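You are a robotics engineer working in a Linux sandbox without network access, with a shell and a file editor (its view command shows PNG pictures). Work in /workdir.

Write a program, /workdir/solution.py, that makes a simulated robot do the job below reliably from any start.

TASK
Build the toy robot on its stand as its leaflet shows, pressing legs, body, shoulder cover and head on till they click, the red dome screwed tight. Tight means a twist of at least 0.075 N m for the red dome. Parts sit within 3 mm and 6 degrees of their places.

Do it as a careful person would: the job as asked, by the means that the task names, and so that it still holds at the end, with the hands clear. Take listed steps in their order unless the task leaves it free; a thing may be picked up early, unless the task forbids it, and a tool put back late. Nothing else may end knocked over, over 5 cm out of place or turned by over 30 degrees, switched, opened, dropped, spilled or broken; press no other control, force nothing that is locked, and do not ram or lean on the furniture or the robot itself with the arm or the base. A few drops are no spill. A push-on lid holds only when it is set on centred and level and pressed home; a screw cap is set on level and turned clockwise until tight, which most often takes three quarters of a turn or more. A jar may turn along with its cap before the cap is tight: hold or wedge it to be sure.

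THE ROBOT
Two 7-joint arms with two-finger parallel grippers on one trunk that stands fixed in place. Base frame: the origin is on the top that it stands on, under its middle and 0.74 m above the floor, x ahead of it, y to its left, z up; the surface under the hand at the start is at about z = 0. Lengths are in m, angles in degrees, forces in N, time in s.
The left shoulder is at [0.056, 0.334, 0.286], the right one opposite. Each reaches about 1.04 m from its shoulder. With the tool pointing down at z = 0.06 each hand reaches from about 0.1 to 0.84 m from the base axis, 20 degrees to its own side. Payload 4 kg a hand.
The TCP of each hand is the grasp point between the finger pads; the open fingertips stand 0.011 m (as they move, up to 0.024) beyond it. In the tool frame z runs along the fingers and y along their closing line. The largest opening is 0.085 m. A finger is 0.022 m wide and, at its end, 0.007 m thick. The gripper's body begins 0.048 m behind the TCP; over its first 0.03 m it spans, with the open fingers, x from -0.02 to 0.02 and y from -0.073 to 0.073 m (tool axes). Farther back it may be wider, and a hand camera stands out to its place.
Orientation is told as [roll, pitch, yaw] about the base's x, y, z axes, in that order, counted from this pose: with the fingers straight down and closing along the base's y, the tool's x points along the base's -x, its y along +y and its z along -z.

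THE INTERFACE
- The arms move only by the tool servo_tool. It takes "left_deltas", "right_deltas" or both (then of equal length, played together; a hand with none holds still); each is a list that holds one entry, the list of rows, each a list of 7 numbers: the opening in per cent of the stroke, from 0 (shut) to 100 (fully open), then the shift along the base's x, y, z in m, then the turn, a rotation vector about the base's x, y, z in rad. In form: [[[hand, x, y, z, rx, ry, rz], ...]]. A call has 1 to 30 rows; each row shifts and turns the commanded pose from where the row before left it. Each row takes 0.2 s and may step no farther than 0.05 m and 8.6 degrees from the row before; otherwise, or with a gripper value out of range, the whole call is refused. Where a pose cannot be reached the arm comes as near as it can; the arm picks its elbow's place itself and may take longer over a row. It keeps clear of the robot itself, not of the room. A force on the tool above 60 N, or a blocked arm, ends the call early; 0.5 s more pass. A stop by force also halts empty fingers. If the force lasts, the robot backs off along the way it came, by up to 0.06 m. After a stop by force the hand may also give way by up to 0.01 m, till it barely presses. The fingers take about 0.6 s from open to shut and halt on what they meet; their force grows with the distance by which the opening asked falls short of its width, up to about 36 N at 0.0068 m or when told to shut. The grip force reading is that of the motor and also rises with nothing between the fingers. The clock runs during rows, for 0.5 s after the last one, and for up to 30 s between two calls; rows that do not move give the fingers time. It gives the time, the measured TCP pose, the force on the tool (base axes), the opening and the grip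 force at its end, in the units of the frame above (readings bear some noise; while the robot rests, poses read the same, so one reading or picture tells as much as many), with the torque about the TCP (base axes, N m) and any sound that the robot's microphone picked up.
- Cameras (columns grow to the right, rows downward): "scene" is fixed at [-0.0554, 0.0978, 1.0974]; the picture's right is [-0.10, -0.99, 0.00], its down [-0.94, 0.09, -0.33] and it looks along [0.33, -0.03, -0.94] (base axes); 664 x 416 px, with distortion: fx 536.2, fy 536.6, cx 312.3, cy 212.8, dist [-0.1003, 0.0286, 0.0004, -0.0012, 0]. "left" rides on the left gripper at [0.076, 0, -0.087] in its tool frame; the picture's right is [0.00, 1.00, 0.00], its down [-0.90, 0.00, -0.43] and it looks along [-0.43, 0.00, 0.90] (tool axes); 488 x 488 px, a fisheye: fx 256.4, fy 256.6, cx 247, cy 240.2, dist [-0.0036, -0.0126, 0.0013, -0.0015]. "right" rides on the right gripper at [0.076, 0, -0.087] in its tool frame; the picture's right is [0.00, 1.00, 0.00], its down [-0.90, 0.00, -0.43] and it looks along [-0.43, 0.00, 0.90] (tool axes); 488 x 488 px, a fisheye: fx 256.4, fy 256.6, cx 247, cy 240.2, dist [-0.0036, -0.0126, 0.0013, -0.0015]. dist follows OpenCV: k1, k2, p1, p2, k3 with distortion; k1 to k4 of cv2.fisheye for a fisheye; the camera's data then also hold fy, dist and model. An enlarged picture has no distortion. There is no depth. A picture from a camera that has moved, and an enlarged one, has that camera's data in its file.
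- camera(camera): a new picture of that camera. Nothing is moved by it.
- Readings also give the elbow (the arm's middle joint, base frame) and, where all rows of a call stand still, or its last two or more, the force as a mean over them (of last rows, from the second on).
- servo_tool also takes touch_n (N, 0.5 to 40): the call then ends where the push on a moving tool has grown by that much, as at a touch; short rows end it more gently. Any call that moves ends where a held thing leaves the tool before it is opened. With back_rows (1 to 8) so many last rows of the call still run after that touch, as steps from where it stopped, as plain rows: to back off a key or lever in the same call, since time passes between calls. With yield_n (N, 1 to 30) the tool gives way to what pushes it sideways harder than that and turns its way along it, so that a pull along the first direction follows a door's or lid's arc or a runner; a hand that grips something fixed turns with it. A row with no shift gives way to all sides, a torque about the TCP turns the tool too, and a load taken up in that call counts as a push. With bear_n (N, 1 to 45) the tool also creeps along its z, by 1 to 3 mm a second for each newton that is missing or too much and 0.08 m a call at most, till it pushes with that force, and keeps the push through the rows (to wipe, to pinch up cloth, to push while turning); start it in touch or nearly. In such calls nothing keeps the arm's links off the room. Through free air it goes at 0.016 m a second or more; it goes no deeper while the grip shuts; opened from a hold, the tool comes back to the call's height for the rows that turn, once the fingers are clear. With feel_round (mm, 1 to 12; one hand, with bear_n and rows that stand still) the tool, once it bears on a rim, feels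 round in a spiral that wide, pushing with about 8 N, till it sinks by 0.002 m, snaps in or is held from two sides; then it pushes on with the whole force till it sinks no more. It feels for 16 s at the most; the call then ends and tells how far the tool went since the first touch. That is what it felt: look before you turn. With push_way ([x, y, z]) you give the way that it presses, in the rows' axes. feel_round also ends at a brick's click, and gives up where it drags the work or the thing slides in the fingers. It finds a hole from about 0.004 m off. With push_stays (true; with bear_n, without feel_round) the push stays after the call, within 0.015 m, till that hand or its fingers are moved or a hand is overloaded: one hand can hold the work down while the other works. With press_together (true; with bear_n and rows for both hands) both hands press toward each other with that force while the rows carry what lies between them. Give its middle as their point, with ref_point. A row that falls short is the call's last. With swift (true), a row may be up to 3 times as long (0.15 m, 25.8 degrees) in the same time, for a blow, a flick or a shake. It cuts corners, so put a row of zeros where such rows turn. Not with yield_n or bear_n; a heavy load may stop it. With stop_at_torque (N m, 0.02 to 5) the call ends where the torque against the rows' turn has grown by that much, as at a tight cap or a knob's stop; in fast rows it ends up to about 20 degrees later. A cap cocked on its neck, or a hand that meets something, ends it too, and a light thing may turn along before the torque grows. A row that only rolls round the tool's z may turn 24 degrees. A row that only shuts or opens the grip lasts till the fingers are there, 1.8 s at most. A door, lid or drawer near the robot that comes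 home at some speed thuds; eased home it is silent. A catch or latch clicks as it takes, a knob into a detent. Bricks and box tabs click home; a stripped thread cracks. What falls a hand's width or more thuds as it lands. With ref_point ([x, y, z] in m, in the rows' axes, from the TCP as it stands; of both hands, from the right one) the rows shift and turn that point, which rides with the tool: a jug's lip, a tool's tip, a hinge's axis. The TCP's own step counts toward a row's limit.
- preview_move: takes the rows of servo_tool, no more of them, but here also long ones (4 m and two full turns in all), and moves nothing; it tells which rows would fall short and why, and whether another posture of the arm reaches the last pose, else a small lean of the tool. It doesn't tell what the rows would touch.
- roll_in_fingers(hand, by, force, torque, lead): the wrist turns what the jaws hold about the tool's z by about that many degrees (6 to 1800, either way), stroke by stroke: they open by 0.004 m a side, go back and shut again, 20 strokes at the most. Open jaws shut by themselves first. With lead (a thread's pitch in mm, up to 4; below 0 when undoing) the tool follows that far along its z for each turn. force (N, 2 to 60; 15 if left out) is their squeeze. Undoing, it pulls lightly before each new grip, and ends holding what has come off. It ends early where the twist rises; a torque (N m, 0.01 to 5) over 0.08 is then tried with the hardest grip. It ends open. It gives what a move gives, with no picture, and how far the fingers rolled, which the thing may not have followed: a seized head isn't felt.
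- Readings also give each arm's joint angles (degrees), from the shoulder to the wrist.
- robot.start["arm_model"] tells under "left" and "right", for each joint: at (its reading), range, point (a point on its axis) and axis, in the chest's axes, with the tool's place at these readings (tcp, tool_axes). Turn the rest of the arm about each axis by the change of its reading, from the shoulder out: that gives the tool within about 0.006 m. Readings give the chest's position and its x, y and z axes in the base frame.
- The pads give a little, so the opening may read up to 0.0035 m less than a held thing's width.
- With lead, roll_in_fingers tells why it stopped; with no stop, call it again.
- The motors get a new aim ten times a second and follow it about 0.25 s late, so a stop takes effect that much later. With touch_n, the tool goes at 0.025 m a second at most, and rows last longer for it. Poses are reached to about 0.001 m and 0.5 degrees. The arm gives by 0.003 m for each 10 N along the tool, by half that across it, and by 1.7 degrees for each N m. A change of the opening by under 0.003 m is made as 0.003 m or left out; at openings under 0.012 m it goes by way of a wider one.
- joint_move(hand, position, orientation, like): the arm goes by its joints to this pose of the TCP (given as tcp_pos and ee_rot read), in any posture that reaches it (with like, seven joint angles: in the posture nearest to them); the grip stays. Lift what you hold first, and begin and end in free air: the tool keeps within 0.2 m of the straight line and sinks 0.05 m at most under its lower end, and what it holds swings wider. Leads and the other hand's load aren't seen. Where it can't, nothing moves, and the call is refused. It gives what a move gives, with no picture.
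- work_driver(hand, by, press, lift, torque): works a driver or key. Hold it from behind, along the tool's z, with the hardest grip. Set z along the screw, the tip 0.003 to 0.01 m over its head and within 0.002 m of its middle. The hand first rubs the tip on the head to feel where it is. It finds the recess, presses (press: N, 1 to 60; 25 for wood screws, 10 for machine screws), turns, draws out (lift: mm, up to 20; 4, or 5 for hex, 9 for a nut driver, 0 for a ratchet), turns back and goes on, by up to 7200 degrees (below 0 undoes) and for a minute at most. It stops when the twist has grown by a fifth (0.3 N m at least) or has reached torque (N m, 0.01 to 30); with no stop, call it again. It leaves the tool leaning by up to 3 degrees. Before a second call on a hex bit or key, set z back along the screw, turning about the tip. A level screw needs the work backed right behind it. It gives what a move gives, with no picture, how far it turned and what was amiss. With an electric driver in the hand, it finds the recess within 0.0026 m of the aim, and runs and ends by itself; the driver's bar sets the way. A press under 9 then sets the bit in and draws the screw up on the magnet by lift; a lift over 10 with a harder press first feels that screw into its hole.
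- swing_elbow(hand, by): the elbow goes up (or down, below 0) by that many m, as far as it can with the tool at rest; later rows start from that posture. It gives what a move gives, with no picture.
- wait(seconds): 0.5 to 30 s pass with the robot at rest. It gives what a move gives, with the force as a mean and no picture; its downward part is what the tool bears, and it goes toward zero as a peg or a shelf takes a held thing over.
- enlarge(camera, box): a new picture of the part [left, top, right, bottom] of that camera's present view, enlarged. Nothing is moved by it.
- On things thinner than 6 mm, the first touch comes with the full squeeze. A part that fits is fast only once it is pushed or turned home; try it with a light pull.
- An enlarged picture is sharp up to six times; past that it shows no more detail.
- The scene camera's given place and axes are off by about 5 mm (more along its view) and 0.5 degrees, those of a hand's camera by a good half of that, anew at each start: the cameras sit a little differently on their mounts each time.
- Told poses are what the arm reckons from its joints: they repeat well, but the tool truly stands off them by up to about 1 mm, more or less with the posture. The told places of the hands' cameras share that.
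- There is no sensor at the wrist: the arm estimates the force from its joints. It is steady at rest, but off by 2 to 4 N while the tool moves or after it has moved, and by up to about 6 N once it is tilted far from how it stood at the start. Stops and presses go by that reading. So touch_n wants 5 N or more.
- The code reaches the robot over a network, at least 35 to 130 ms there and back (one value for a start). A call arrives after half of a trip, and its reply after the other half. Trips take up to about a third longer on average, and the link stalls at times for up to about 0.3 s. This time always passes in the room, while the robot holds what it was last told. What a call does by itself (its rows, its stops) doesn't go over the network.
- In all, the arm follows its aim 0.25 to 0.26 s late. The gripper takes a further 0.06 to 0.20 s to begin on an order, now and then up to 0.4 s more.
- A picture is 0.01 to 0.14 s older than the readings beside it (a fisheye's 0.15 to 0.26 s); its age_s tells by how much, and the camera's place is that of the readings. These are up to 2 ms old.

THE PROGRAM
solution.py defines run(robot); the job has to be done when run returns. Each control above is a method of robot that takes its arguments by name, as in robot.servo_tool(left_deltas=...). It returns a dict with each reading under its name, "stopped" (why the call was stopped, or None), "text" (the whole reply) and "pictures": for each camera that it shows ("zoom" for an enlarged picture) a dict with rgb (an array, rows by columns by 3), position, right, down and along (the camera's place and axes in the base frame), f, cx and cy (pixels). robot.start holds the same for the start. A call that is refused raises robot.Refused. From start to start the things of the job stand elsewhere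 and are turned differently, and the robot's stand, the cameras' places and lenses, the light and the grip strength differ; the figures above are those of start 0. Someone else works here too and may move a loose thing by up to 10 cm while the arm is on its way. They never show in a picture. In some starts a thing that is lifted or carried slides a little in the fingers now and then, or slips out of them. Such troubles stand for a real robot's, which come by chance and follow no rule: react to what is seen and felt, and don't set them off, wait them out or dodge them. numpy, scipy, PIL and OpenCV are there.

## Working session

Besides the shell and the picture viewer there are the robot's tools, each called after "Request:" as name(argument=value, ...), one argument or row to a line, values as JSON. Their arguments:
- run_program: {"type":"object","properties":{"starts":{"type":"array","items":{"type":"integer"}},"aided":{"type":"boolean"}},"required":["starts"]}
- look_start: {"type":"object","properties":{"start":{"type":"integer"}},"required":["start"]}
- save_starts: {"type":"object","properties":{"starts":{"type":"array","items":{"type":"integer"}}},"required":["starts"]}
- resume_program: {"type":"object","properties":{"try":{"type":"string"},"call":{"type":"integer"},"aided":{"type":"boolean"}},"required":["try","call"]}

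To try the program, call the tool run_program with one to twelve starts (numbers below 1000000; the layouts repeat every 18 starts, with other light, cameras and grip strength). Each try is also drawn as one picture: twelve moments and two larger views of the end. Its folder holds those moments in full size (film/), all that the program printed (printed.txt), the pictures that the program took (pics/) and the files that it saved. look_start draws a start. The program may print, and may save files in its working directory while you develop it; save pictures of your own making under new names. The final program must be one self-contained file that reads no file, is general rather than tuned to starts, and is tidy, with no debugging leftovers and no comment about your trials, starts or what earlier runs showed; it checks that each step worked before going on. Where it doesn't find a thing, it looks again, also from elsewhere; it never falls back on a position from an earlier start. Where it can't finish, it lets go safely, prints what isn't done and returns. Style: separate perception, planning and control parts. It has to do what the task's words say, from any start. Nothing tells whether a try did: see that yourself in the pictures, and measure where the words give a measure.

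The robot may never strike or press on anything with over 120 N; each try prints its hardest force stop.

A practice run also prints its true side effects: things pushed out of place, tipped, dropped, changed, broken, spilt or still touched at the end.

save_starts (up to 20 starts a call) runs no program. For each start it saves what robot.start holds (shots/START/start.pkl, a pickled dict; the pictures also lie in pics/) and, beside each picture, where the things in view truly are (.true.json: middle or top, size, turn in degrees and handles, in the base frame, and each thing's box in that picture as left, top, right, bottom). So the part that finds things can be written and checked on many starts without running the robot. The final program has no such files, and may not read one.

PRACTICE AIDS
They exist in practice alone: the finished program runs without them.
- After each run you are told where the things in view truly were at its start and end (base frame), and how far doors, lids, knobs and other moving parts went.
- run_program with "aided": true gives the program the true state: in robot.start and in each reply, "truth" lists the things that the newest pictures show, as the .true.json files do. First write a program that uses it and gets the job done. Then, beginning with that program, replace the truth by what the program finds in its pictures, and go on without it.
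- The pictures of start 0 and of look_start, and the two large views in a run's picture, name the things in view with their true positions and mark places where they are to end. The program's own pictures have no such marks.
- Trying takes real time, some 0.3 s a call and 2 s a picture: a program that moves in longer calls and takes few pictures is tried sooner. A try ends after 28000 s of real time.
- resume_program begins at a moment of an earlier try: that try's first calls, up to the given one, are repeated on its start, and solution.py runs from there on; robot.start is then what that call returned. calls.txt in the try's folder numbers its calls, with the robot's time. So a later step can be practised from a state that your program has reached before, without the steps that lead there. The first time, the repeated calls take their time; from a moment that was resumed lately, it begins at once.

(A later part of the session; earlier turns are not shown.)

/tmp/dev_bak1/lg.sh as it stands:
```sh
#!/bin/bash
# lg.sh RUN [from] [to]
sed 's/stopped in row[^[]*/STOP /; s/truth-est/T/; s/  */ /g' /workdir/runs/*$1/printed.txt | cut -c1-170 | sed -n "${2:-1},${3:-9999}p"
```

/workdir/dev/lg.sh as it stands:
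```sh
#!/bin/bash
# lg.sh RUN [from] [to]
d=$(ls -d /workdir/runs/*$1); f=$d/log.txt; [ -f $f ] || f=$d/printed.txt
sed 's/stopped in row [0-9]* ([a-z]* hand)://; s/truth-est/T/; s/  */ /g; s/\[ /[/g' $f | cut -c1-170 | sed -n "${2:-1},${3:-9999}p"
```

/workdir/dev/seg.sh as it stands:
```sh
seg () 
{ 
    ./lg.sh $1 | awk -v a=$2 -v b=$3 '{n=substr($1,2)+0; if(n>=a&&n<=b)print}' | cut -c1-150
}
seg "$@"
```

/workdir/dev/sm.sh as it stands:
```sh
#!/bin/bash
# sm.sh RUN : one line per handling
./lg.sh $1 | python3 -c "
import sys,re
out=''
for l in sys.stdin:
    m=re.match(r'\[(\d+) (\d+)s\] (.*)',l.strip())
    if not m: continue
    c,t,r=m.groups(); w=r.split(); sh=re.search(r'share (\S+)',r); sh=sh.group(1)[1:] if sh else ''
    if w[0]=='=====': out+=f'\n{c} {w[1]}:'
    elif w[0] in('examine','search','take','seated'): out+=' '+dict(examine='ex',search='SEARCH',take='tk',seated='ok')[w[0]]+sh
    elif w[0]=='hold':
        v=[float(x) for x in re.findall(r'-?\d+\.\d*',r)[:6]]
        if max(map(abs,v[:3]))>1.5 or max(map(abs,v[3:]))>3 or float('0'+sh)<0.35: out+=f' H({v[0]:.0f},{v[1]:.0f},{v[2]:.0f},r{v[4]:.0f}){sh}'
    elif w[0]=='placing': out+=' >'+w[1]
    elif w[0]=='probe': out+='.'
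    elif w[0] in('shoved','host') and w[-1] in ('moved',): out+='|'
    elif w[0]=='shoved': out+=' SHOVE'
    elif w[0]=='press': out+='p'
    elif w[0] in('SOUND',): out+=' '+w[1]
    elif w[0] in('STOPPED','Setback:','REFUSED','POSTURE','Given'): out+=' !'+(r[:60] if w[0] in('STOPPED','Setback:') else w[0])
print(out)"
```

```bash
cd /workdir/dev; for r in 3 32 35; do ./sm.sh 031_start$r | cut -c1-330; done
```

```text
131 foot: ex.70 tk.64 >stand. ok.67
191 foot: ex.76 tk.73 >stand. ok.67
249 leg: ex.68 tk.74 >table
287 leg: ex.73 tk.73 >foot. snapp ok.75
350 leg: ex.64 tk.76 >foot. snapp ok.73
412 hip: ex.68 tk.72 >leg. ok.69
470 body: ex.65 tk.72 >hip.. snapp ok.03
546 battery: ex.62 tk.68 >body >table !Setback: the body is not where it should be
600 battery: ex.26 SEARCH.24 ex.26 SEARCH.11 SEARCH.35 ex.26 !Setback: the stand was not found
784 battery: ex.26 SEARCH.24 ex.26 SEARCH.00 SEARCH.00 !Setback: the stand was not found
962 battery: ex.25 SEARCH.23 ex.25 SEARCH.02 SEARCH.01 !Setback: the stand was not found
1142 battery: ex.25 SEARCH.23 ex.27 SEARCH.01 SEARCH.04 !Setback: the stand was not found !Given

131 foot: ex.68 tk.57 >stand. ok.71
192 foot: ex.73 tk.69 >stand. ok.68
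253 leg: ex.68 tk.70 >foot. snapp ok.77
315 leg: ex.67 tk.71 >foot. snapp ok.77
378 hip: ex.70 tk.73 >leg. ok.72
436 body: ex.69 tk.71 >hip. snapp ok.77
506 battery: ex.72 tk.65 >body. ok.72
567 battery: ex.56 tk.69 >body H(-0,-0,-0,r0).29. ok.72
627 panel: ex.77 tk.49 !REFUSED >table
677 panel: ex.74 tk.70 >body....p thud ok.13 !Setback: the panel does not sit in its place
781 panel: ex.56 tk.05 !Setback: the panel is no longer where it was
804 panel: ex.26 SEARCH.73 ex.78 !Setback: no panel was found that can be gripped
834 panel: ex.75 SHOVE
855 panel: ex.68 !Setback: no panel was found that can be gripped
863 panel: ex.67 !Setback: no panel was found that can be gripped
871 panel: ex.68 !Setback: no panel was found that can be gripped !Given

128 foot: ex.69 tk.68 >stand. ok.73
185 foot: ex.77 tk.76 >stand. ok.74
245 leg: ex.67 tk.69 >table
283 leg: ex.72 tk.69 >foot. snapp ok.74
346 leg: ex.74 tk.67 !REFUSED >foot H(-0,0,-0,r4).68............................... !Setback: the leg is stuck
836 leg: ex.50
848 leg: ex.24 SEARCH.64 ex.63 tk.71 >foot. snapp ok.73
933 hip: ex.74 tk.71 >leg. ok.71
990 body: ex.70 tk.67 >table
1032 body: ex.60 tk.64 >hip. snapp ok.68
1102 battery: ex.69 tk.67 >body H(-0,0,-0,r0).32. ok.72
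1166 battery: ex.56 tk.66 >body. ok.70
1224 panel: ex.72 tk.47 H(0,1,0,r-0).27 >table H(-0,-0,-0,r-0).32
1260 panel: ex.78 tk.73 >body.. ok.77
1332 cover: ex.68 tk.62 >body. snapp ok.66
1396 arm: ex.61 tk.63 >table H(1,-0,0,r-4).61
1435 arm: ex.62 tk.67 >post.
1487 arm: ex.65 tk.60 >body H(-0,-1,8,r6).64 >table !Setback: the arm slid in the fingers
1533 arm: ex.40 SEARCH.60 ex.55 tk.65 >table H(1,-1,1,r4).66
1592 arm: ex.62 tk.60 >body H(-1,0,-1,r-5).59 !Setback: the arm cannot be put anywhere !Setback: the arm cannot be put anywhere !Setback: the arm cannot be put anywhere thud !Setback: the arm slid in the fingers
1644 arm: ex.21 SEARCH.65 ex.54 tk.66 >table
1711 arm: ex.68 tk.67 >post.
1760 arm: ex.66 tk.54 H(-0,2,-0,r-0).44 >body H(0,0,0,r-0).33. ok.57
1819 arm: ex.61 tk.62 >table H(1,-2,1,r4).58 >table !Setback: the arm slid in the fingers
1867 arm: ex.64 tk.68 >post.
1921 arm: ex.65 tk.56 >body H(-0,-2,-0,r-1).25 H(-28,0,-0,r-39).50 >table H(2,-0,1,r-3).55 !Setback: the arm slid in the fingers
1980 arm: ex.29 SEARCH.62 ex.61 tk.65 >table
2045 arm: ex.69 tk.61 thud !STOPPED stopped (right hand): the held thing left the tool;  !Setback: the arm slipped out of the fingers
2074 arm: ex.41 ok.63
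2089 arm: SEARCH.61 ex.56 tk.65 H(-0,-1,-0,r4).63 >table
2144 arm: ex.62 tk.66 >post...
2222 arm: ex.64 tk.60 >body thud >table !Setback: the body is not where it should be
2275 arm: ex.16 SEARCH.01 SEARCH.04 SEARCH.00 !Setback: the stand was not found
2449 arm: ex.16 SEARCH.02 SEARCH.00 SEARCH.03 !Setback: the stand was not found !Given
```

```bash
cd /workdir/dev; ./seg.sh 031_start3 468 600
```

```text
[470 666s] seated hip 49 3 [-0.35 -0.12 0.22] [-0.35 -0.1 0.1 ] share 0.69 T [-1.16 -0.56 -0.89] tilt 0 yaw -19.0
[470 666s] ===== body cpu 67
[478 680s] examine body 50 2 [-0.26 -0.18 -0.59] [0.23 -0.16 -0.03] share 0.65 T [-0.98 -0.84 0.28] tilt 90 yaw 41.0
[491 703s] take body 51 3 [-1.28 -0.68 0.65] [-0.12 0.18 0.15] share 0.72 T [0.3 -0.16 -0.37] tilt 90 yaw 41.0 left tilt 48 w 20
[496 709s] gripped 0.02 0.02 [-0.16 -0.64 0.11] [0.09 -0.03 0.05]
[498 710s] hold body 52 [0.09 0.35 0.04] [0.05 0.02 0.3 ] share 0.73 T [0.47 -0.5 -0.42] tilt 90 yaw 41.0
[503 721s] placing hip [234.14 554.65 94.89] drop 0 tilt 90
[505 722s] hold body 53 [-1.36 -0.15 -0.49] [-0.13 -2.86 -0.65] share 0.76 T [0.06 -3.33 0.07] tilt 0 yaw -22.0
[513 729s] host hip 54 2 [-1.3 1.77 -0.81] [0.51 0.33 -0.25] share 0.67 T [0.14 -2.33 -0.07] tilt 0 yaw -19.0
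[516 732s] hold body 55 [-0.07 0.03 -0.01] [-0.21 -0.09 -0.11] share 0.75 T [0.64 -2.98 0.01] tilt 0 yaw -19.0
[516 732s] host hip 56 3 [-0.04 -0.11 -0.07] [0.31 -0.11 -0.01] share 0.63 T [0.18 -2.23 -0. ] tilt 0 yaw -19.0
[520 737s] probe [-0. -0.] [-0.2 0.5 8.29] entry 10.0 shown 0.68
[526 741s] backed off 25.422367631636256 96.95300529036241
[529 743s] hold body 57 [-0.19 -0.01 -0.05] [0.11 -0.01 -0.06] share 0.76 T [0.54 -2.72 -0.71] tilt 0 yaw -19.0
[533 749s] probe [0.2 -0.4] [0.3 -0.3 1.79] entry 10.0 shown 0.68
[534 752s] SOUND snap
[534 752s] press 30.0 None [-0.1 0.6 -1.81] [-0.1 1.9 29.2]
[546 763s] seated body 58 3 [0.93 -1.41 -2.84] [3.79 -2.41 -0.22] share 0.03 T [179.2 117.13 -90.16] tilt 180 yaw -164.0
[546 763s] ===== battery cpu 74
[557 783s] examine battery 59 2 [-0.56 0.03 0.33] [0.85 0.24 -92.1 ] share 0.62 T [-0.44 -0.95 -0.85] tilt 0 yaw -10.0
[568 798s] take battery 60 3 [0.12 -0.05 0.08] [0.02 0.05 -0.02] share 0.68 T [-0.56 -0.89 -0.93] tilt 0 yaw -10.0 left tilt 0 w 14
[573 805s] gripped 0.014 0.014 [-0.42 0.03 -0.49] [-0.15 -0.04 -0.43]
[575 806s] hold battery 61 [-0.01 0.4 0. ] [1. 0.1 0.02] share 0.65 T [-0.98 -1.2 -1.03] tilt 1 yaw -10.0
[577 812s] placing body [218.59 568.44 120. ] drop 7 tilt 1
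[579 813s] hold battery 62 [-0.03 0. -0.02] [0.17 -0.23 0.01] share 0.63 T [-0.68 -0.41 -0.26] tilt 0 yaw -36.0
[587 820s] host body 63 2 [-0.29 -0.05 0.39] [-1.08 -1.48 1.51] share 0.03 T [180.42 115.77 -93.39] tilt 180 yaw -164.0
[591 829s] placing table [405. 609.72 0. ] drop 0 tilt 1
[593 830s] hold battery 64 [-0.2 -0.04 -0.13] [-0.3 -0.15 -0. ] share 0.68 T [-0.86 -0.51 -0.89] tilt 1 yaw 12.0
[596 833s] hold battery 65 [-0.11 0.35 -0.06] [0.07 -0.03 0.01] share 0.64 T [-1.43 -0.76 -0.65] tilt 1 yaw 12.0
[598 836s] put down [0.15 -0.43 0.94] [-1.3 3.7 -0.1]
[600 839s] Setback: the body is not where it should be
[600 839s] ===== battery cpu 82
```

```bash
cd /workdir/dev; python3 dv.py 031_start3 55,57,58 5 380; sed -n 530,548p ../runs/031_start3/calls.txt | tr '\n' ';'; ls ../runs/031_start3/film
```

```text
530 743.6 s servo_tool;531 744.4 s servo_tool;532 745.4 s servo_tool;533 749.0 s servo_tool;534 751.6 s servo_tool;535 753.8 s servo_tool;536 755.6 s servo_tool;537 756.6 s servo_tool;538 757.7 s wait;539 757.7 s enlarge;540 758.9 s servo_tool;541 760.0 s servo_tool;542 761.1 s wait;543 761.1 s enlarge;544 762.3 s servo_tool;545 763.4 s wait;546 763.4 s enlarge;547 766.1 s servo_tool;548 767.6 s joint_move;00_0s.png
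01_69s.png
02_144s.png
03_247s.png
04_342s.png
05_523s.png
06_725s.png
07_1046s.png
08_1237s.png
09_1529s.png
10_1787s.png
11_1990s.png
```

View /workdir/pics/m.png

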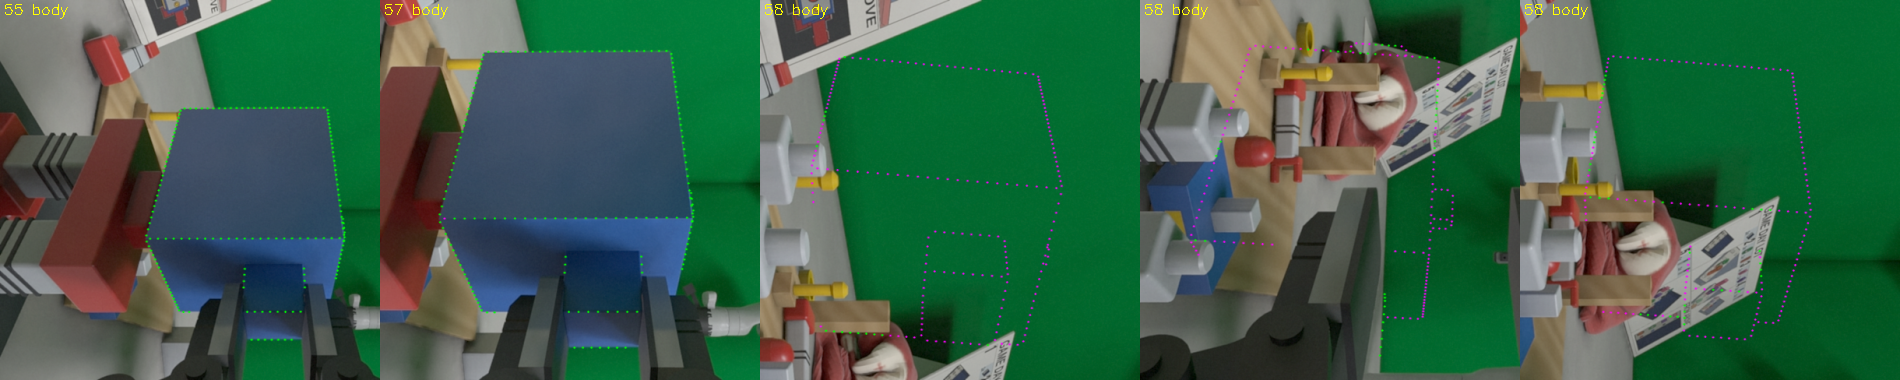

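```bash
cd /workdir/dev; for r in 26 29 30 32 35 3; do ./lg.sh 031_start$r | awk '/=====/{k=$4} /take /{w=$NF} /placing/{t=$NF} /probe/{p=$0} /press/{sub(/.*probe \[[^]]*\] /,"",p); sub(/entry.*/,"",p); print k, "w"w, "tilt"t, p, $4,$6,$7,$8,$9,$10,$11}'; done; grep -n "PLAY" e_grasps.py d_kinematics.py | head -4
```

```text
leg w22 tilt45 [0.28 0.17 1.37]  30.0 [0.88 0.47 -0.33] [3.3 -3.7 30.
leg w22 tilt60 [-0.32 0.45 1.54]  30.0 [-0.02 0.75 -1.46] [-0.7 0.8 29.7]
body w70 tilt60 [0.62 -1.45 3.65]  30.0 [-0.18 2.85 -4.85] [-3. 4.8 24.7]
cover w50 tilt15 [-0.03 0.34 0.9 ]  30.0 [1.47 1.14 -1.5 ] [-6.9 -3.
arm w17 tilt30 [0.19 0.34 1.48]  14.0 [1.99 0.84 -3.32] [4. -3.3 14.4]
arm w34 tilt44 [0.32 0.31 1.11]  14.0 [0.52 0.11 0.71] [0.9 -0.6 15.3]
arm w21 tilt3 [0.31 -0.06 5.69]  14.0 [0.11 0.64 1.69] [-3.7 -4.1 10.9]
head w56 tilt45 [-0.44 -0.67 8.35]  30.0 [-0.04 -0.07 -0.45] [-2.1 -2.5 30.2]
leg w22 tilt75 [0.03 -0.54 1.47]  30.0 [0.13 0.66 -0.43] [-2.6 -0.5 29.8]
leg w22 tilt45 [0.15 0.16 1.44]  30.0 [0.75 1.06 -1.66] [-2.3 -2.9 29.5]
body w50 tilt0 [0.55 0.45 0.98]  30.0 [1.35 1.35 -0.92] [-4. -5.1 29.2]
cover w70 tilt0 [-0.37 0.44 1.12]  30.0 [0.53 0.84 -2.68] [-6.5 -3.1 29.6]
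arm w34 tilt45 [0.99 0.21 1.57]  14.0 [1.09 0.11 1.17] [1.4 -2.1 13.4]
arm w34 tilt30 [1.63 0.08 2.35]  14.0 [1.73 -0.12 2.15] [-0.8 -0.8 13.
head w42 tilt15 [-0.36 -0.1 8.47]  30.0 [0.34 1.6 -0.43] [-4.2 -4. 29.3]
foot w34 tilt1 [0.13 -0.39 1.37]  14.0 [0.53 0.01 1.07] [-0.1 -1.1 12.6]
leg w22 tilt44 [0.23 -0.07 1.47]  30.0 [0.83 0.13 -0.63] [0. 0. 29.5]
leg w22 tilt74 [0.37 -0.66 1.29]  30.0 [0.77 -0.36 -0.81] [-3.6 -2.2 29.1]
body w50 tilt0 [-0.46 0.06 1.82]  30.0 [0.84 0.46 0.22] [-0.1 -1.8 28.9]
cover w70 tilt45 [0.65 -1.39 0.89]  30.0 [0.85 -1.29 -0.31] [-3.3 -1.9 28.6]
arm w21 tilt2 [0.23 0.12 3.66]  14.0 [-0.07 0.22 0.06] [-2.3 -2. 14.2]
head w56 tilt1 [-1. 0.59 7.59]  30.0 [0.8 0.89 0.19] [-3.7 -2.4 29.4]
leg w22 tilt60 [0.82 -0.5 1.39]  30.0 [1.12 0.5 -0.51] [0.2 -1.1 29.4]
leg w22 tilt45 [0.33 -0.45 1.61]  30.0 [0.93 -0.15 -0.39] [1.6 -1.8 28.4]
body w50 tilt0 [-0.24 0.82 0.95]  30.0 [-0.04 1.52 -0.95] [-2.3 -5.5 30.4]
panel w44 tilt45 [0.12 -1.36 21.18]  14.0 [-0.28 -3.96 14.68] [0.9 -3.7 13.9]
leg w22 tilt45 [-0.62 -0.18 1.04]  30.0 [-0.12 -0.38 -0.76] [-1.3 3.7 29.8]
leg w22 tilt45 [-0.45 0.3 0.89]  30.0 [0.15 1.1 -0.91] [-2.4 -3.5 30.7]
body w50 tilt1 [0.55 -1.16 2.22]  30.0 [0.85 -2.06 0.32] [-2.5 4.8 29.9]
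cover w50 tilt15 [-0.12 -0.26 1.15]  30.0 [0.08 -0.56 -0.45] [-0.8 5. 28.1]
leg w22 tilt46 [-0.21 0.6 1.5 ]  30.0 [-0.01 0.3 -0.6 ] [3. 1.
leg w22 tilt60 [0.02 0.07 1.37]  30.0 [0.42 0.67 -0.43] [2.8 1.2 28.7]
body w20 tilt90 [0.3 -0.3 1.79]  30.0 [-0.1 0.6 -1.81] [-0.1 1.9 29.2]
e_grasps.py:7:PLAY = 0.008
e_grasps.py:68:        for i, j in zip(*np.nonzero((pressed.sum((2, 3)) > 14) & (reach.sum(0) < STROKE - PLAY - MM))):
```

```bash
cd /workdir/dev; cat e_grasps.py
```

```text
# ======================================================================================================================
# Planning: grasps, and the places where a part can be taken or left with them
# ======================================================================================================================

PLAY = 0.008
HALF_TURN = pose(turn(EZ, np.array([0.0, 180.0])))


class Grasps:
    """The ways to hold a shape: tool poses in its frame, in groups of one orientation, and how poor each hold is."""

    def __init__(self, shape):
        rows, eye = [], np.eye(3)
        spans = {0: (181, 0, 1), 4: (181, 0, 90)}.get(shape.turns, (360, 360, 360))
        ways = [(axis, degrees) for axis, span in enumerate(spans) for degrees in np.arange(0.0, span, 15)]
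        for group, (axis, degrees) in enumerate(ways):
            z = turn(eye[axis], degrees) @ eye[axis - 1]
            holds = self.holds(shape, axis, np.array([np.cross(eye[axis], z), eye[axis], z]).T)
            rows += [(group, *hold) for hold in self.thinned(shape, holds)]
        self.groups, self.tools, self.widths, self.centres, self.spreads, self.flaws = map(np.array, zip(*rows))

    @staticmethod
    def thinned(shape, holds):
        """The best of the holds that are not too near each other and in which only the pads touch the shape."""
        clear = np.zeros(len(holds), bool)
        tools, widths = np.array([hold[0] for hold in holds]), np.array([hold[1] for hold in holds])
        for width in np.unique(widths):
            hand = Boxes.join([finger_boxes(width + 0.004), PALM])
            clear[widths == width] = hand.at(tools[widths == width]).gap(shape.boxes, 0.002) > 0.0009
        kept, pitch = [], np.array([2.0, 1.0, 1.0]) * max(shape.size / 30, 1.9 * MM)
        for k in np.argsort([hold[-1] for hold in holds]):
            if clear[k]:
                kept.append(holds[k])
                clear &= (np.abs((tools[:, :3, 3] - tools[k, :3, 3]) @ tools[k, :3, :3]) > pitch).any(1)
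        return kept

    @staticmethod
    def faces(shape, axis, points):
        """How far the shape reaches to either side along an axis, on the lines through the points."""
        sides = np.full((2,) + points.shape[:-1], -1.0)
        for piece in (piece for piece in shape.pieces if piece.face is None):
            offset = np.abs(points - piece.centre) * (1 - np.eye(3)[axis])
            reach = np.where((offset <= piece.half).all(-1), piece.half[axis], -1.0)
            if piece.circular and axis < 2:
                reach = reach * np.sqrt(np.maximum(1 - (offset[..., 1 - axis] / piece.half[0]) ** 2, 0.3))
            if piece.bevel > 3 * MM:
                beyond = np.maximum(points[..., 2] - piece.centre[2] - piece.half[2] + piece.bevel, 0)
                reach = reach - piece.bevel + np.sqrt(np.maximum(piece.bevel ** 2 - beyond ** 2, 0))
            sides = np.maximum(sides, [reach - piece.centre[axis], reach + piece.centre[axis]])
        return sides

    def holds(self, shape, axis, R):
        """Rows of: the tool's pose, the width, the middle and spread of the faces that the pads press, and the flaw."""
        outline, middle = shape.hull @ R, (shape.weight @ R)[0]
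        count = int(np.abs(outline[:, 0] - middle).max() / (3 * MM)) + 2
        xs = middle + MM * np.arange(-3 * count - 13, 3 * count + 14)
        zs = np.arange(outline[:, 2].min() - 36 * MM, min(outline[:, 2].max(), outline[:, 2].min() + 0.05) + 0.008, MM)
        grid = np.stack(np.meshgrid(xs, zs, indexing='ij'), -1)
        windows = np.lib.stride_tricks.sliding_window_view
        sides = windows(self.faces(shape, axis, grid @ R[:, ::2].T), (27, 40), (1, 2))[:, ::3, ::2]
        tips = grid[13:-13:3, 37:-2:2]
        reach = sides.max((3, 4))
        pressed = (sides[..., 4:-4, 12:-4] > np.maximum(reach, -0.5)[..., None, None] - 0.6 * MM).all(0)
        offsets = MM * np.stack(np.meshgrid(np.arange(-9, 10), np.arange(-25, -1), indexing='ij'), -1).reshape(-1, 2)
        rows = []
        for i, j in zip(*np.nonzero((pressed.sum((2, 3)) > 14) & (reach.sum(0) < STROKE - PLAY - MM))):
            patch = offsets[pressed[i, j].ravel()]
            (across, back), width = patch.mean(0), round(reach[:, i, j].sum(), 4)
            narrow, broad = np.sqrt(np.abs(np.linalg.eigvalsh(np.cov(patch.T))))
            tip = R @ (tips[i, j, 0], (reach[1, i, j] - reach[0, i, j]) / 2, tips[i, j, 1])
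            centre, spread = tip + R @ (across, 0, back), np.hypot(narrow, broad) + MM
            flaw = (0.008 / spread + 0.001 / (narrow + MM) + np.linalg.norm(centre - shape.weight) / 0.04
                    + (across / 0.006) ** 2 + (min(back + 0.014, 0) / 0.008) ** 2 + 3 * max(0.0055 + back, 0) / 0.003)
            rows.append((pose(R, tip - R[:, 2] * tip_reach(width)), width, centre, spread, flaw))
        return [row for row in rows if row[-1] < 7.0]


grasps_of = functools.cache(Grasps)
```

```bash
cd /workdir/dev; ./seg.sh 031_start32 680 785; python3 dv.py 031_start32 86,87,88,89,90,91 5 380
```

```text
[685 1001s] examine panel 74 2 [0.47 1.02 -0.47] [-0.23 0.12 -0.55] share 0.74 T [0.45 1.34 0.47] tilt 90 yaw 29.0
[702 1032s] take panel 75 3 [0.9 -0.36 -0.01] [-0.18 -0.09 0.16] share 0.70 T [-0.45 1.7 0.48] tilt 90 yaw 29.0 left tilt 45 w 44
[707 1040s] gripped 0.0441 0.044 [0.35 -0.48 -0.06] [0.4 0.05 -0.23]
[709 1041s] hold panel 76 [-0.37 0.58 -0.24] [-0.05 -0.01 0.47] share 0.63 T [-0.5 1.56 0.05] tilt 90 yaw 30.0
[712 1051s] placing body [220.98 -25.68 104.58] drop 20 tilt 45
[714 1052s] hold panel 77 [-0.29 -0.55 -0.2 ] [-0.17 -2.43 0.06] share 0.65 T [-1.13 -0.63 -1.71] tilt 0 yaw -24.0
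[722 1060s] host body 78 2 [1.08 0.51 -0.31] [-0.05 0.01 0.02] share 0.61 T [-1.15 0.59 -0.22] tilt 0 yaw -24.0
[725 1063s] hold panel 79 [-1.04 0.11 -0.74] [0.09 -2.78 -0.1 ] share 0.60 T [-1.31 -1.57 -1.04] tilt 3 yaw -24.0
[725 1063s] host body 80 3 [-0. 0.01 0.01] [0.02 0.05 -0. ] share 0.61 T [-1.15 0.59 -0.22] tilt 0 yaw -24.0
[729 1068s] probe [-0. -0.] [-0.84 -0.49 28.38] entry 28.0 shown 0.45
[735 1072s] backed off 27.5230241241645 32.76572380022524
[738 1074s] hold panel 81 [-0.39 -0.07 -0.28] [-0.01 -0.91 -0.03] share 0.58 T [-1.46 -1.99 -0.67] tilt 5 yaw -24.0
[742 1078s] probe [0.2 0.2] [0.22 0.04 28.18] entry 28.0 shown 0.45
[748 1082s] backed off 27.927607355278255 34.29678136247905
[751 1084s] hold panel 82 [-0.14 -0.14 -0.1 ] [-0.05 -0.17 0. ] share 0.58 T [-1.52 -2.23 -1.1 ] tilt 6 yaw -24.0
[755 1089s] probe [0.2 0.8] [0.12 0.24 27.48] entry 28.0 shown 0.45
[761 1093s] backed off 27.62689807169971 31.6638022565885
[764 1094s] hold panel 83 [-0.25 0.06 -0.18] [-0.01 -0.09 0.01] share 0.58 T [-2.31 -2.29 -1.26] tilt 6 yaw -24.0
[768 1100s] probe [-0. -0.8] [0.12 -1.36 21.18] entry 28.0 shown 0.45
[769 1103s] press 14.0 None [-0.28 -3.96 14.68] [0.9 -3.7 13.9]
[770 1104s] SOUND thud
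[781 1114s] seated panel 84 3 [1.17 1.52 3.6 ] [-1.02 0.82 -0.33] share 0.13 T [14.39 -68.12 -121.89] tilt 72 yaw 57.0
[781 1114s] Setback: the panel does not sit in its place
[781 1114s] ===== panel cpu 101
```

View /workdir/pics/m.png

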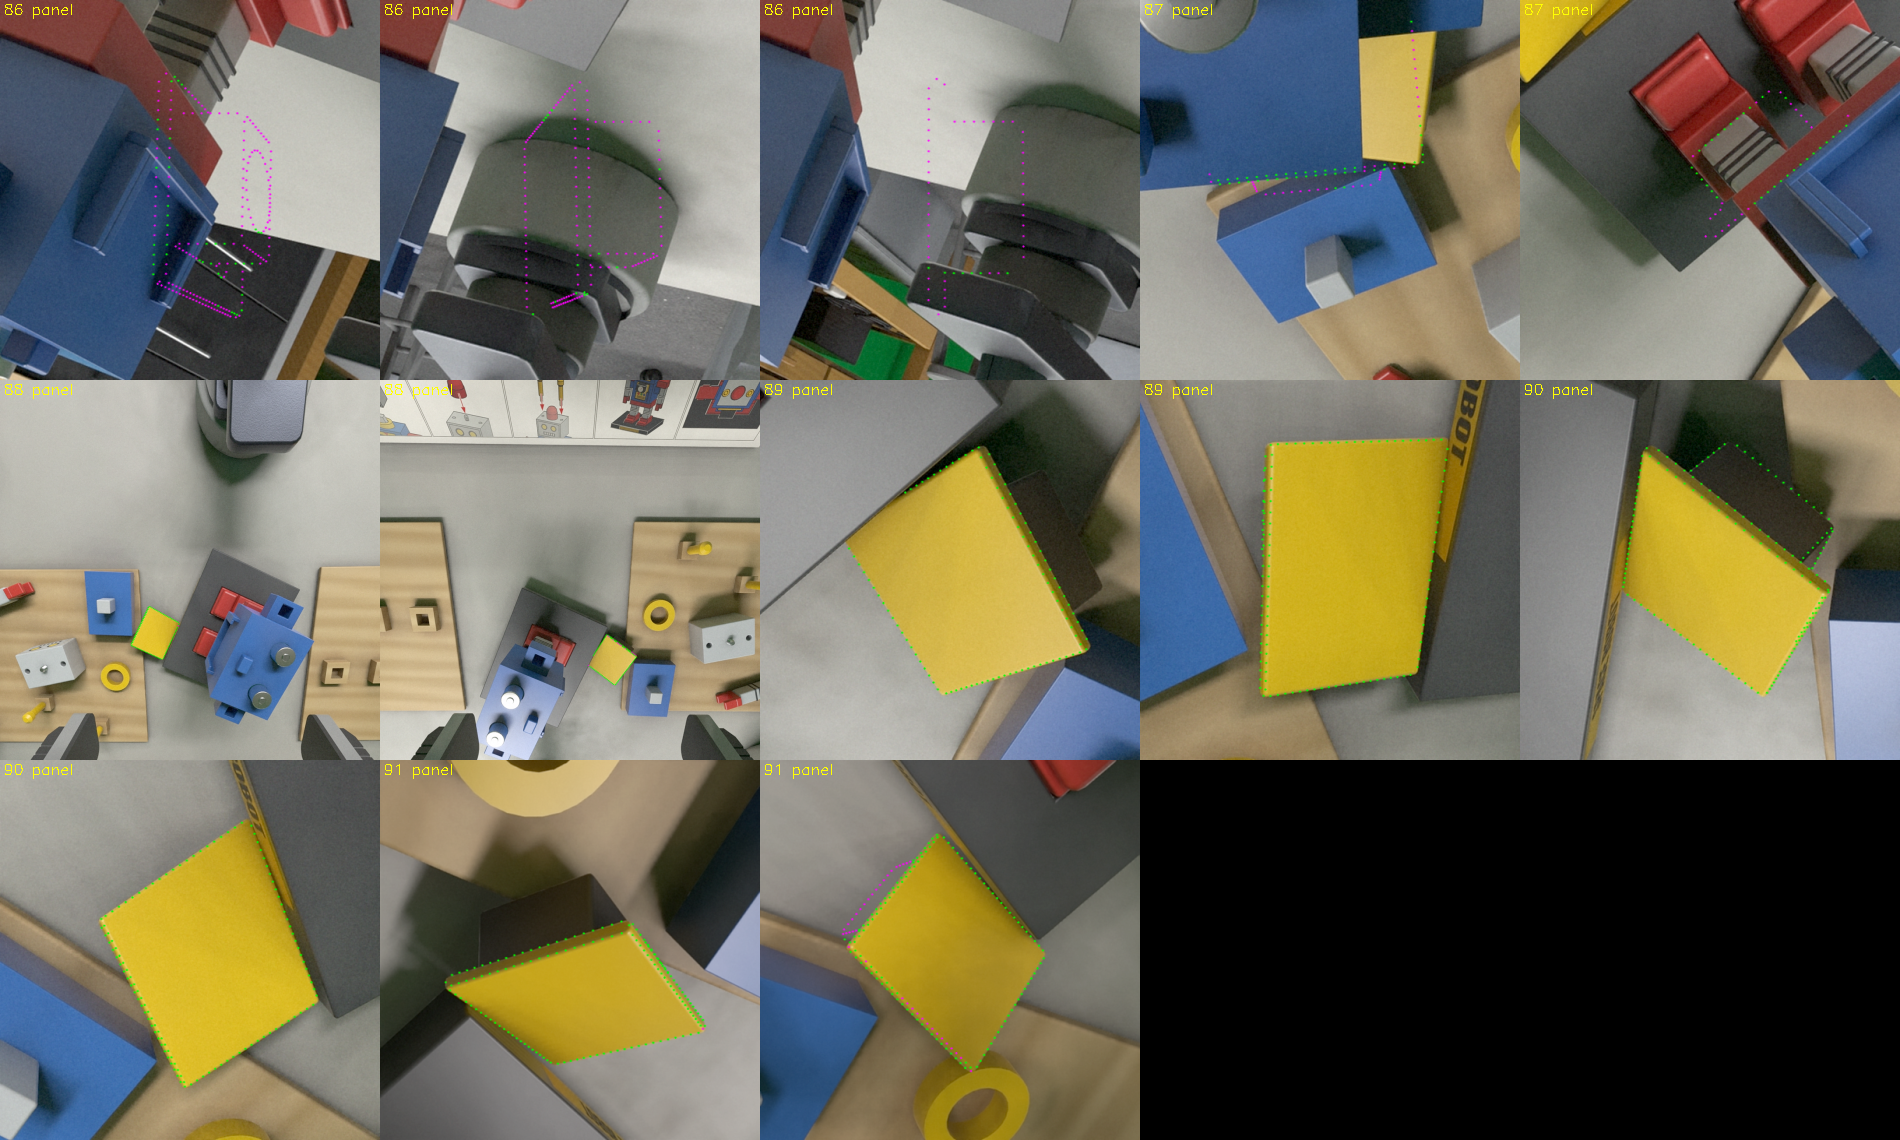

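```bash
cd /workdir/dev; python3 dv.py 031_start32 76,77,79,83 4 470
```

```text
(no output)
```

View /workdir/pics/m.png

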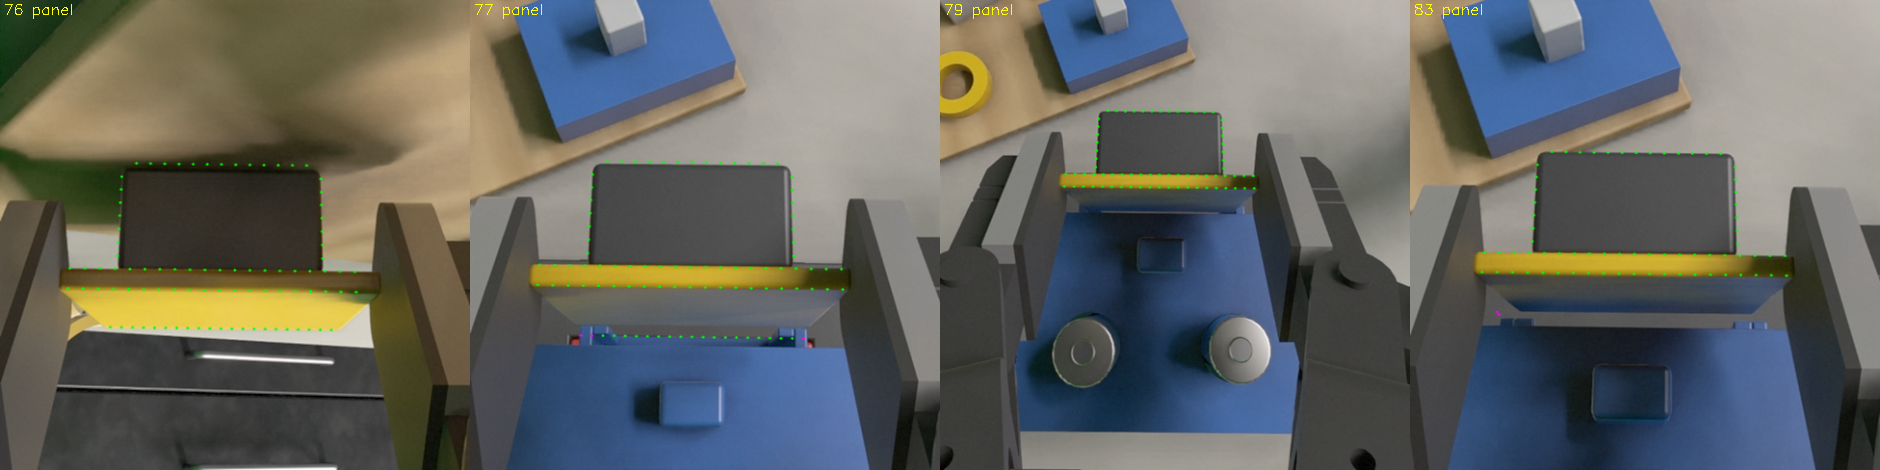

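```bash
cd /workdir/dev; sed -n 60,200p c_fit.py
```

```text
def tones_of(rgb, blur):
    """Lightness and two colour differences on a scale that favours neither light nor shade."""
    level = np.log(cv2.GaussianBlur(rgb.astype(np.float32), (0, 0), blur) + 30)
    return cv2.transform(level, np.float32([[0.35, 0.45, 0.2], [0.7, -0.7, 0], [0.3, 0.3, -0.6]]))


def colour_cast(views):
    """The tint of the table top, which fills most of the views."""
    pixels = np.concatenate([view.rgb[::8, ::8].reshape(-1, 3) for view in views]).astype(np.float32) + 1
    tints = pixels / pixels.mean(1, keepdims=True)
    return np.median(tints[(np.abs(tints - 1).max(1) < 0.2) & (pixels.mean(1) > 90)], 0)


def stitch(pictures, corner, side):
    """Joins pictures that were taken from one place into one of a square window of the image plane."""
    f = np.mean([picture['f'] for picture in pictures])
    size, centre = (int(f * side),) * 2, -f * corner
    total, count = np.zeros(size + (3,), np.float32), np.full(size + (1,), 1e-6, np.float32)
    for picture in pictures:
        scale = f / picture['f']
        warp = np.c_[scale * np.eye(2), centre - scale * np.array([picture['cx'], picture['cy']])]
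        depth = cv2.distanceTransform(np.pad(np.ones(picture['rgb'].shape[:2], np.uint8), 1), cv2.DIST_L1, 3)
        weight = cv2.warpAffine(depth[1:-1, 1:-1], warp, size)[..., None]
        total += weight * cv2.warpAffine(picture['rgb'], warp, size, flags=cv2.INTER_CUBIC,
                                         borderMode=cv2.BORDER_REPLICATE)
        count += weight
    return dict(pictures[-1], rgb=(total / count + 0.5).astype(np.uint8), f=f, cx=centre[0], cy=centre[1])


def sample(image, pixels):
    """Bilinear samples of an image at pixels (n, m, 2)."""
    return cv2.remap(image, np.ascontiguousarray(pixels, np.float32), None, cv2.INTER_LINEAR,
                     borderMode=cv2.BORDER_REPLICATE)


class Outline:
    """The edge points of a shape that a view shows when the shape has the pose T."""

    def __init__(self, shape, T, view, blockers):
        e = shape.edges
        index, local, out = shape.silhouette(carry(inverse(T), [view.eye])[0])
        points = carry(T, local)
        pixels, depth = view.project(points)
        ahead = view.project(points + 1e-4 * e['tangent'][index] @ T[:3, :3].T)[0] - pixels
        length = np.linalg.norm(ahead, axis=1) * depth / view.f / 1e-4
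        shown = view.contains(pixels) & (length > 0.25)
        if shown.any():
            shown[shown] = ~view.blocked(points[shown], blockers)
        self.view, self.index = view, index[shown]
        self.local, self.points = local[shown], points[shown]
        self.pixels, self.depth = pixels[shown], depth[shown]
        self.normals = unit(ahead[shown]) @ np.array([[0, 1], [-1, 0]])
        self.outward = np.sign((out[shown] @ T[:3, :3].T * self.pulls()).sum(1))
        self.vague = np.where(self.outward, 0.0, 0.6 * e['radius'][self.index])
        self.colours = e['colour'][self.index]
        self.weight = np.minimum(length[shown], 1)

    def __len__(self):
        return len(self.index)

    def steps(self, reach):
        """The strength of steps in tone across each edge point, out to so many pixels, and where they lie."""
        blur = 0.8 if reach < 9 else 1.6
        offsets = np.arange(-int(reach / blur) - 2, int(reach / blur) + 3) * blur
        across = self.pixels[:, None] + offsets[:, None] * self.normals[:, None]
        along = 1.8 * blur * self.normals[:, None, ::-1] * (1, -1)
        before, level, after = (sample(self.view.tones(blur), across + k * along) for k in (-1, 0, 1))
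        level = (before + level + after) / 3
        strength = np.linalg.norm(level[:, 2:] - level[:, :-2], axis=2)
        return np.maximum(strength - 0.5 * np.linalg.norm(after - before, axis=2)[:, 1:-1], 0), offsets[1:-1]

    def match(self, spread):
        """For each edge point the distance to the likeliest edge within about the spread (m), and its quality."""
        scale = self.view.f / np.median(self.depth)
        sigma = np.maximum(np.hypot(spread, self.vague) * scale, 0.9)[:, None]
        strength, offsets = self.steps(min(2.5 * sigma.max(), 45))
        left, middle, right = strength[:, :-2], strength[:, 1:-1], strength[:, 2:]
        peak = (middle > left) & (middle >= right)
        places = offsets[1:-1] + (offsets[1] - offsets[0]) * np.where(
            peak, 0.5 * (right - left) / np.maximum(2 * middle - left - right, 1e-9), 0)
        quality = np.maximum(middle - 0.012, 0)
        quality = peak * quality / (quality + 0.04) * np.exp(-0.5 * (places / sigma) ** 2)
        if spread > 0.0008:
            quality *= 0.3 + 0.7 * self.coloured(places - (0.0015 * scale * self.outward)[:, None])
        rows, best = np.arange(len(self)), quality.argmax(1)
        return places[rows, best] * self.depth / self.view.f, quality[rows, best]

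    def coloured(self, offsets):
        """How well the picture has the edge's own colour so many pixels across it; this tells it from a shadow's."""
        view, pixels = self.view, self.pixels[:, None] + offsets[..., None] * self.normals[:, None]
        return view.chart.read(BEARINGS + self.colours[:, None], view.chart.cells((pixels - view.centre) / view.f))

    def pulls(self):
        """How far each edge point moves across its edge (m at its depth) for a shift of it in the base frame."""
        lean = (self.normals * (self.pixels - self.view.centre)).sum(1) / self.view.f
        return np.c_[self.normals, -lean] @ self.view.camera[:3, :3].T

    def equations(self, spread, centre):
        """Weighted rows for a shift and a turn about the centre, with what they should add up to."""
        miss, quality = self.match(spread)
        noise = np.sqrt((0.35 * spread) ** 2 + (0.5 * self.depth / self.view.f) ** 2 + self.vague ** 2 + 1e-4 ** 2)
        weight = np.sqrt(0.3 * quality * self.weight) / noise
        pulls = self.pulls()
        return np.c_[pulls, np.cross(self.points - centre, pulls)] * weight[:, None], miss * weight, weight


def nudged(T, step, centre):
    R = rot(step[3:])
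    return pose(R, centre + step[:3] - R @ centre) @ T


def step_between(T, goal, centre):
    """The shift and the turn about the centre that take the pose T to the goal."""
    move = goal @ inverse(T)
    return np.r_[carry(move, [centre])[0] - centre, rotvec(move[:3, :3])]


def belief(shift, degrees, axes=None):
    """The information of a pose known to so many metres and degrees along the axes."""
    axes = np.eye(3) if axes is None else axes
    information = np.zeros((6, 6))
    information[:3, :3] = axes / np.square(np.ones(3) * shift) @ axes.T
    information[3:, 3:] = axes / np.square(np.radians(np.ones(3) * degrees)) @ axes.T
    return information


def fit(shape, T, views, blockers, spread=0.003, prior=None):
    """Draws the pose T onto the edges in the views; gives the pose and the information that they hold on it."""
    start, prior = T, belief(0.01, 15.0) if prior is None else prior
    information = np.zeros((6, 6))
    for spread in np.geomspace(spread, 0.00035, 6 + int(spread / 0.0008)):
        centre = carry(T, [shape.middle])[0]
        information, pull = np.zeros((6, 6)), prior @ step_between(T, start, centre)
        for outline in (Outline(shape, T, view, blockers) for view in views):
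            if len(outline) > 3:
                rows, misses, _ = outline.equations(spread, centre)
                information += rows.T @ rows
                pull += rows.T @ misses
        T = nudged(T, np.linalg.solve(information + prior, pull), centre)
    return T, information
```

```bash
cd /workdir/dev; ./seg.sh 031_start35 346 500 | grep -v "^.*trace" | cut -c1-140; python3 dv.py 031_start35 35,36,37,38,39 4 470
```

```text
[346 528s] seated leg 31 3 [0.13 0.47 0.37] [-0.07 0.9 -1.03] share 0.74 T [-1.18 0.35 -0.41] tilt 0 yaw 5.0
[346 528s] ===== leg cpu 58
[355 557s] examine leg 32 2 [0.59 0.13 -0.95] [169.23 58.8 13.37] share 0.74 T [-1.05 -0.49 0.25] tilt 86 yaw -161.0
[367 574s] take leg 33 3 [0.28 -0.4 0.04] [-0.02 0.11 0.2 ] share 0.67 T [-1.33 -0.09 0.21] tilt 86 yaw -161.0 left tilt 41 w 22
[372 581s] gripped 0.0211 0.022 [0.35 0.28 0.66] [0.19 -0.17 -0.11]
[374 582s] hold leg 34 [0.05 0.32 0.04] [0.25 2.44 -0.01] share 0.70 T [-2.51 -0.62 0.27] tilt 86 yaw -160.0
[375 584s] REFUSED [-1. 31. 2. 136. -14. 53. -3.] [43. 26. -1. 97. -31. 88. 140.] [0.17 -0. 0.26] it found no way there; nothing moved
[383 602s] placing foot [220.7 -5.26 26.24] drop 0 tilt 42
[385 604s] hold leg 35 [-0.15 0.3 -0.09] [0.03 3.67 0.11] share 0.68 T [-0.54 -0.44 -2.07] tilt 2 yaw 6.0
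[393 612s] host foot 36 2 [1.75 0.73 -0.42] [-0.76 -0.73 0.2 ] share 0.60 T [-1.43 -0.2 -0.83] tilt 0 yaw 96.0
[396 615s] rival [0.66 51.07] [0.74 72.31] 1.03 0.17 10.7
[396 615s] hold leg 37 [0. -0.26 0. ] [-0.18 0.05 0.08] share 0.66 T [-0.49 0.17 -1.75] tilt 6 yaw 6.0
[396 615s] host foot 38 3 [0.1 -0.02 0.05] [-0.24 -0.18 0.03] share 0.52 T [-1.53 -0.18 -0.88] tilt 0 yaw 96.0
[400 620s] probe [-0. -0.] [0.5 -0.6 11.62] entry 11.0 shown 0.70
[406 624s] backed off 30.35143774942362 32.94274031524557
[409 626s] hold leg 39 [-0.05 0.29 -0.03] [0.05 -0.09 -0.01] share 0.69 T [0.15 0.17 -1.61] tilt 6 yaw 6.0
[413 630s] probe [-0.2 -0. ] [-0.4 0. 11.72] entry 11.0 shown 0.70
[419 634s] backed off 27.15462285278274 32.54339333626243
[422 636s] hold leg 40 [-0.19 0.24 -0.12] [-0.08 -0.06 0.05] share 0.68 T [-0.83 0.01 -1.69] tilt 6 yaw 7.0
[426 641s] probe [0.6 0.4] [1.4 0.8 12.02] entry 11.0 shown 0.70
[432 645s] backed off 28.1999382187196 33.498384793669494
[435 647s] hold leg 41 [-0.04 0.17 -0.02] [-0.1 0.05 0.03] share 0.69 T [-0.62 -0.34 -2.08] tilt 6 yaw 6.0
[439 652s] probe [0.4 0.4] [0.1 1.2 11.82] entry 11.0 shown 0.70
[445 655s] backed off 31.153885599567833 34.93117992609916
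[448 657s] hold leg 42 [-0.06 -0.15 -0.03] [-0.08 0.08 -0. ] share 0.68 T [-0.79 0.32 -2.54] tilt 6 yaw 6.0
[452 662s] probe [0.6 0.2] [1.5 0.4 11.82] entry 11.0 shown 0.70
[458 666s] backed off 37.73933542121738 36.757512481072766
[461 668s] hold leg 43 [0.21 0.42 0.14] [-0.08 -0.02 -0.01] share 0.69 T [-0.6 -0.27 -1.48] tilt 6 yaw 6.0
[465 673s] probe [0.4 0.2] [1.5 -0.2 11.82] entry 11.0 shown 0.70
[471 676s] backed off 32.434492025883216 35.914569597717254
[474 678s] hold leg 44 [-0.14 0.09 -0.08] [0.02 -0.04 0. ] share 0.69 T [-0.64 0.22 -1.83] tilt 6 yaw 6.0
[478 683s] probe [0.4 0.2] [1.3 0.3 11.72] entry 11.0 shown 0.70
[484 687s] backed off 31.49353694099459 33.212927596289425
[487 689s] rival [0.68 52.76] [0.74 72.31] 1.00 0.19 14.3
[487 689s] hold leg 45 [-0.11 0.19 -0.07] [-0.07 0.05 0.05] share 0.68 T [-0.28 -0.02 -1.97] tilt 6 yaw 7.0
[491 694s] probe [0.4 0.2] [1. 0.6 11.92] entry 11.0 shown 0.70
[497 698s] backed off 32.876445566804634 36.0541782564971
[500 700s] hold leg 46 [-0.18 0.06 -0.11] [-0.1 0.1 0.03] share 0.69 T [-0.06 -0.4 -1.86] tilt 6 yaw 6.0
```

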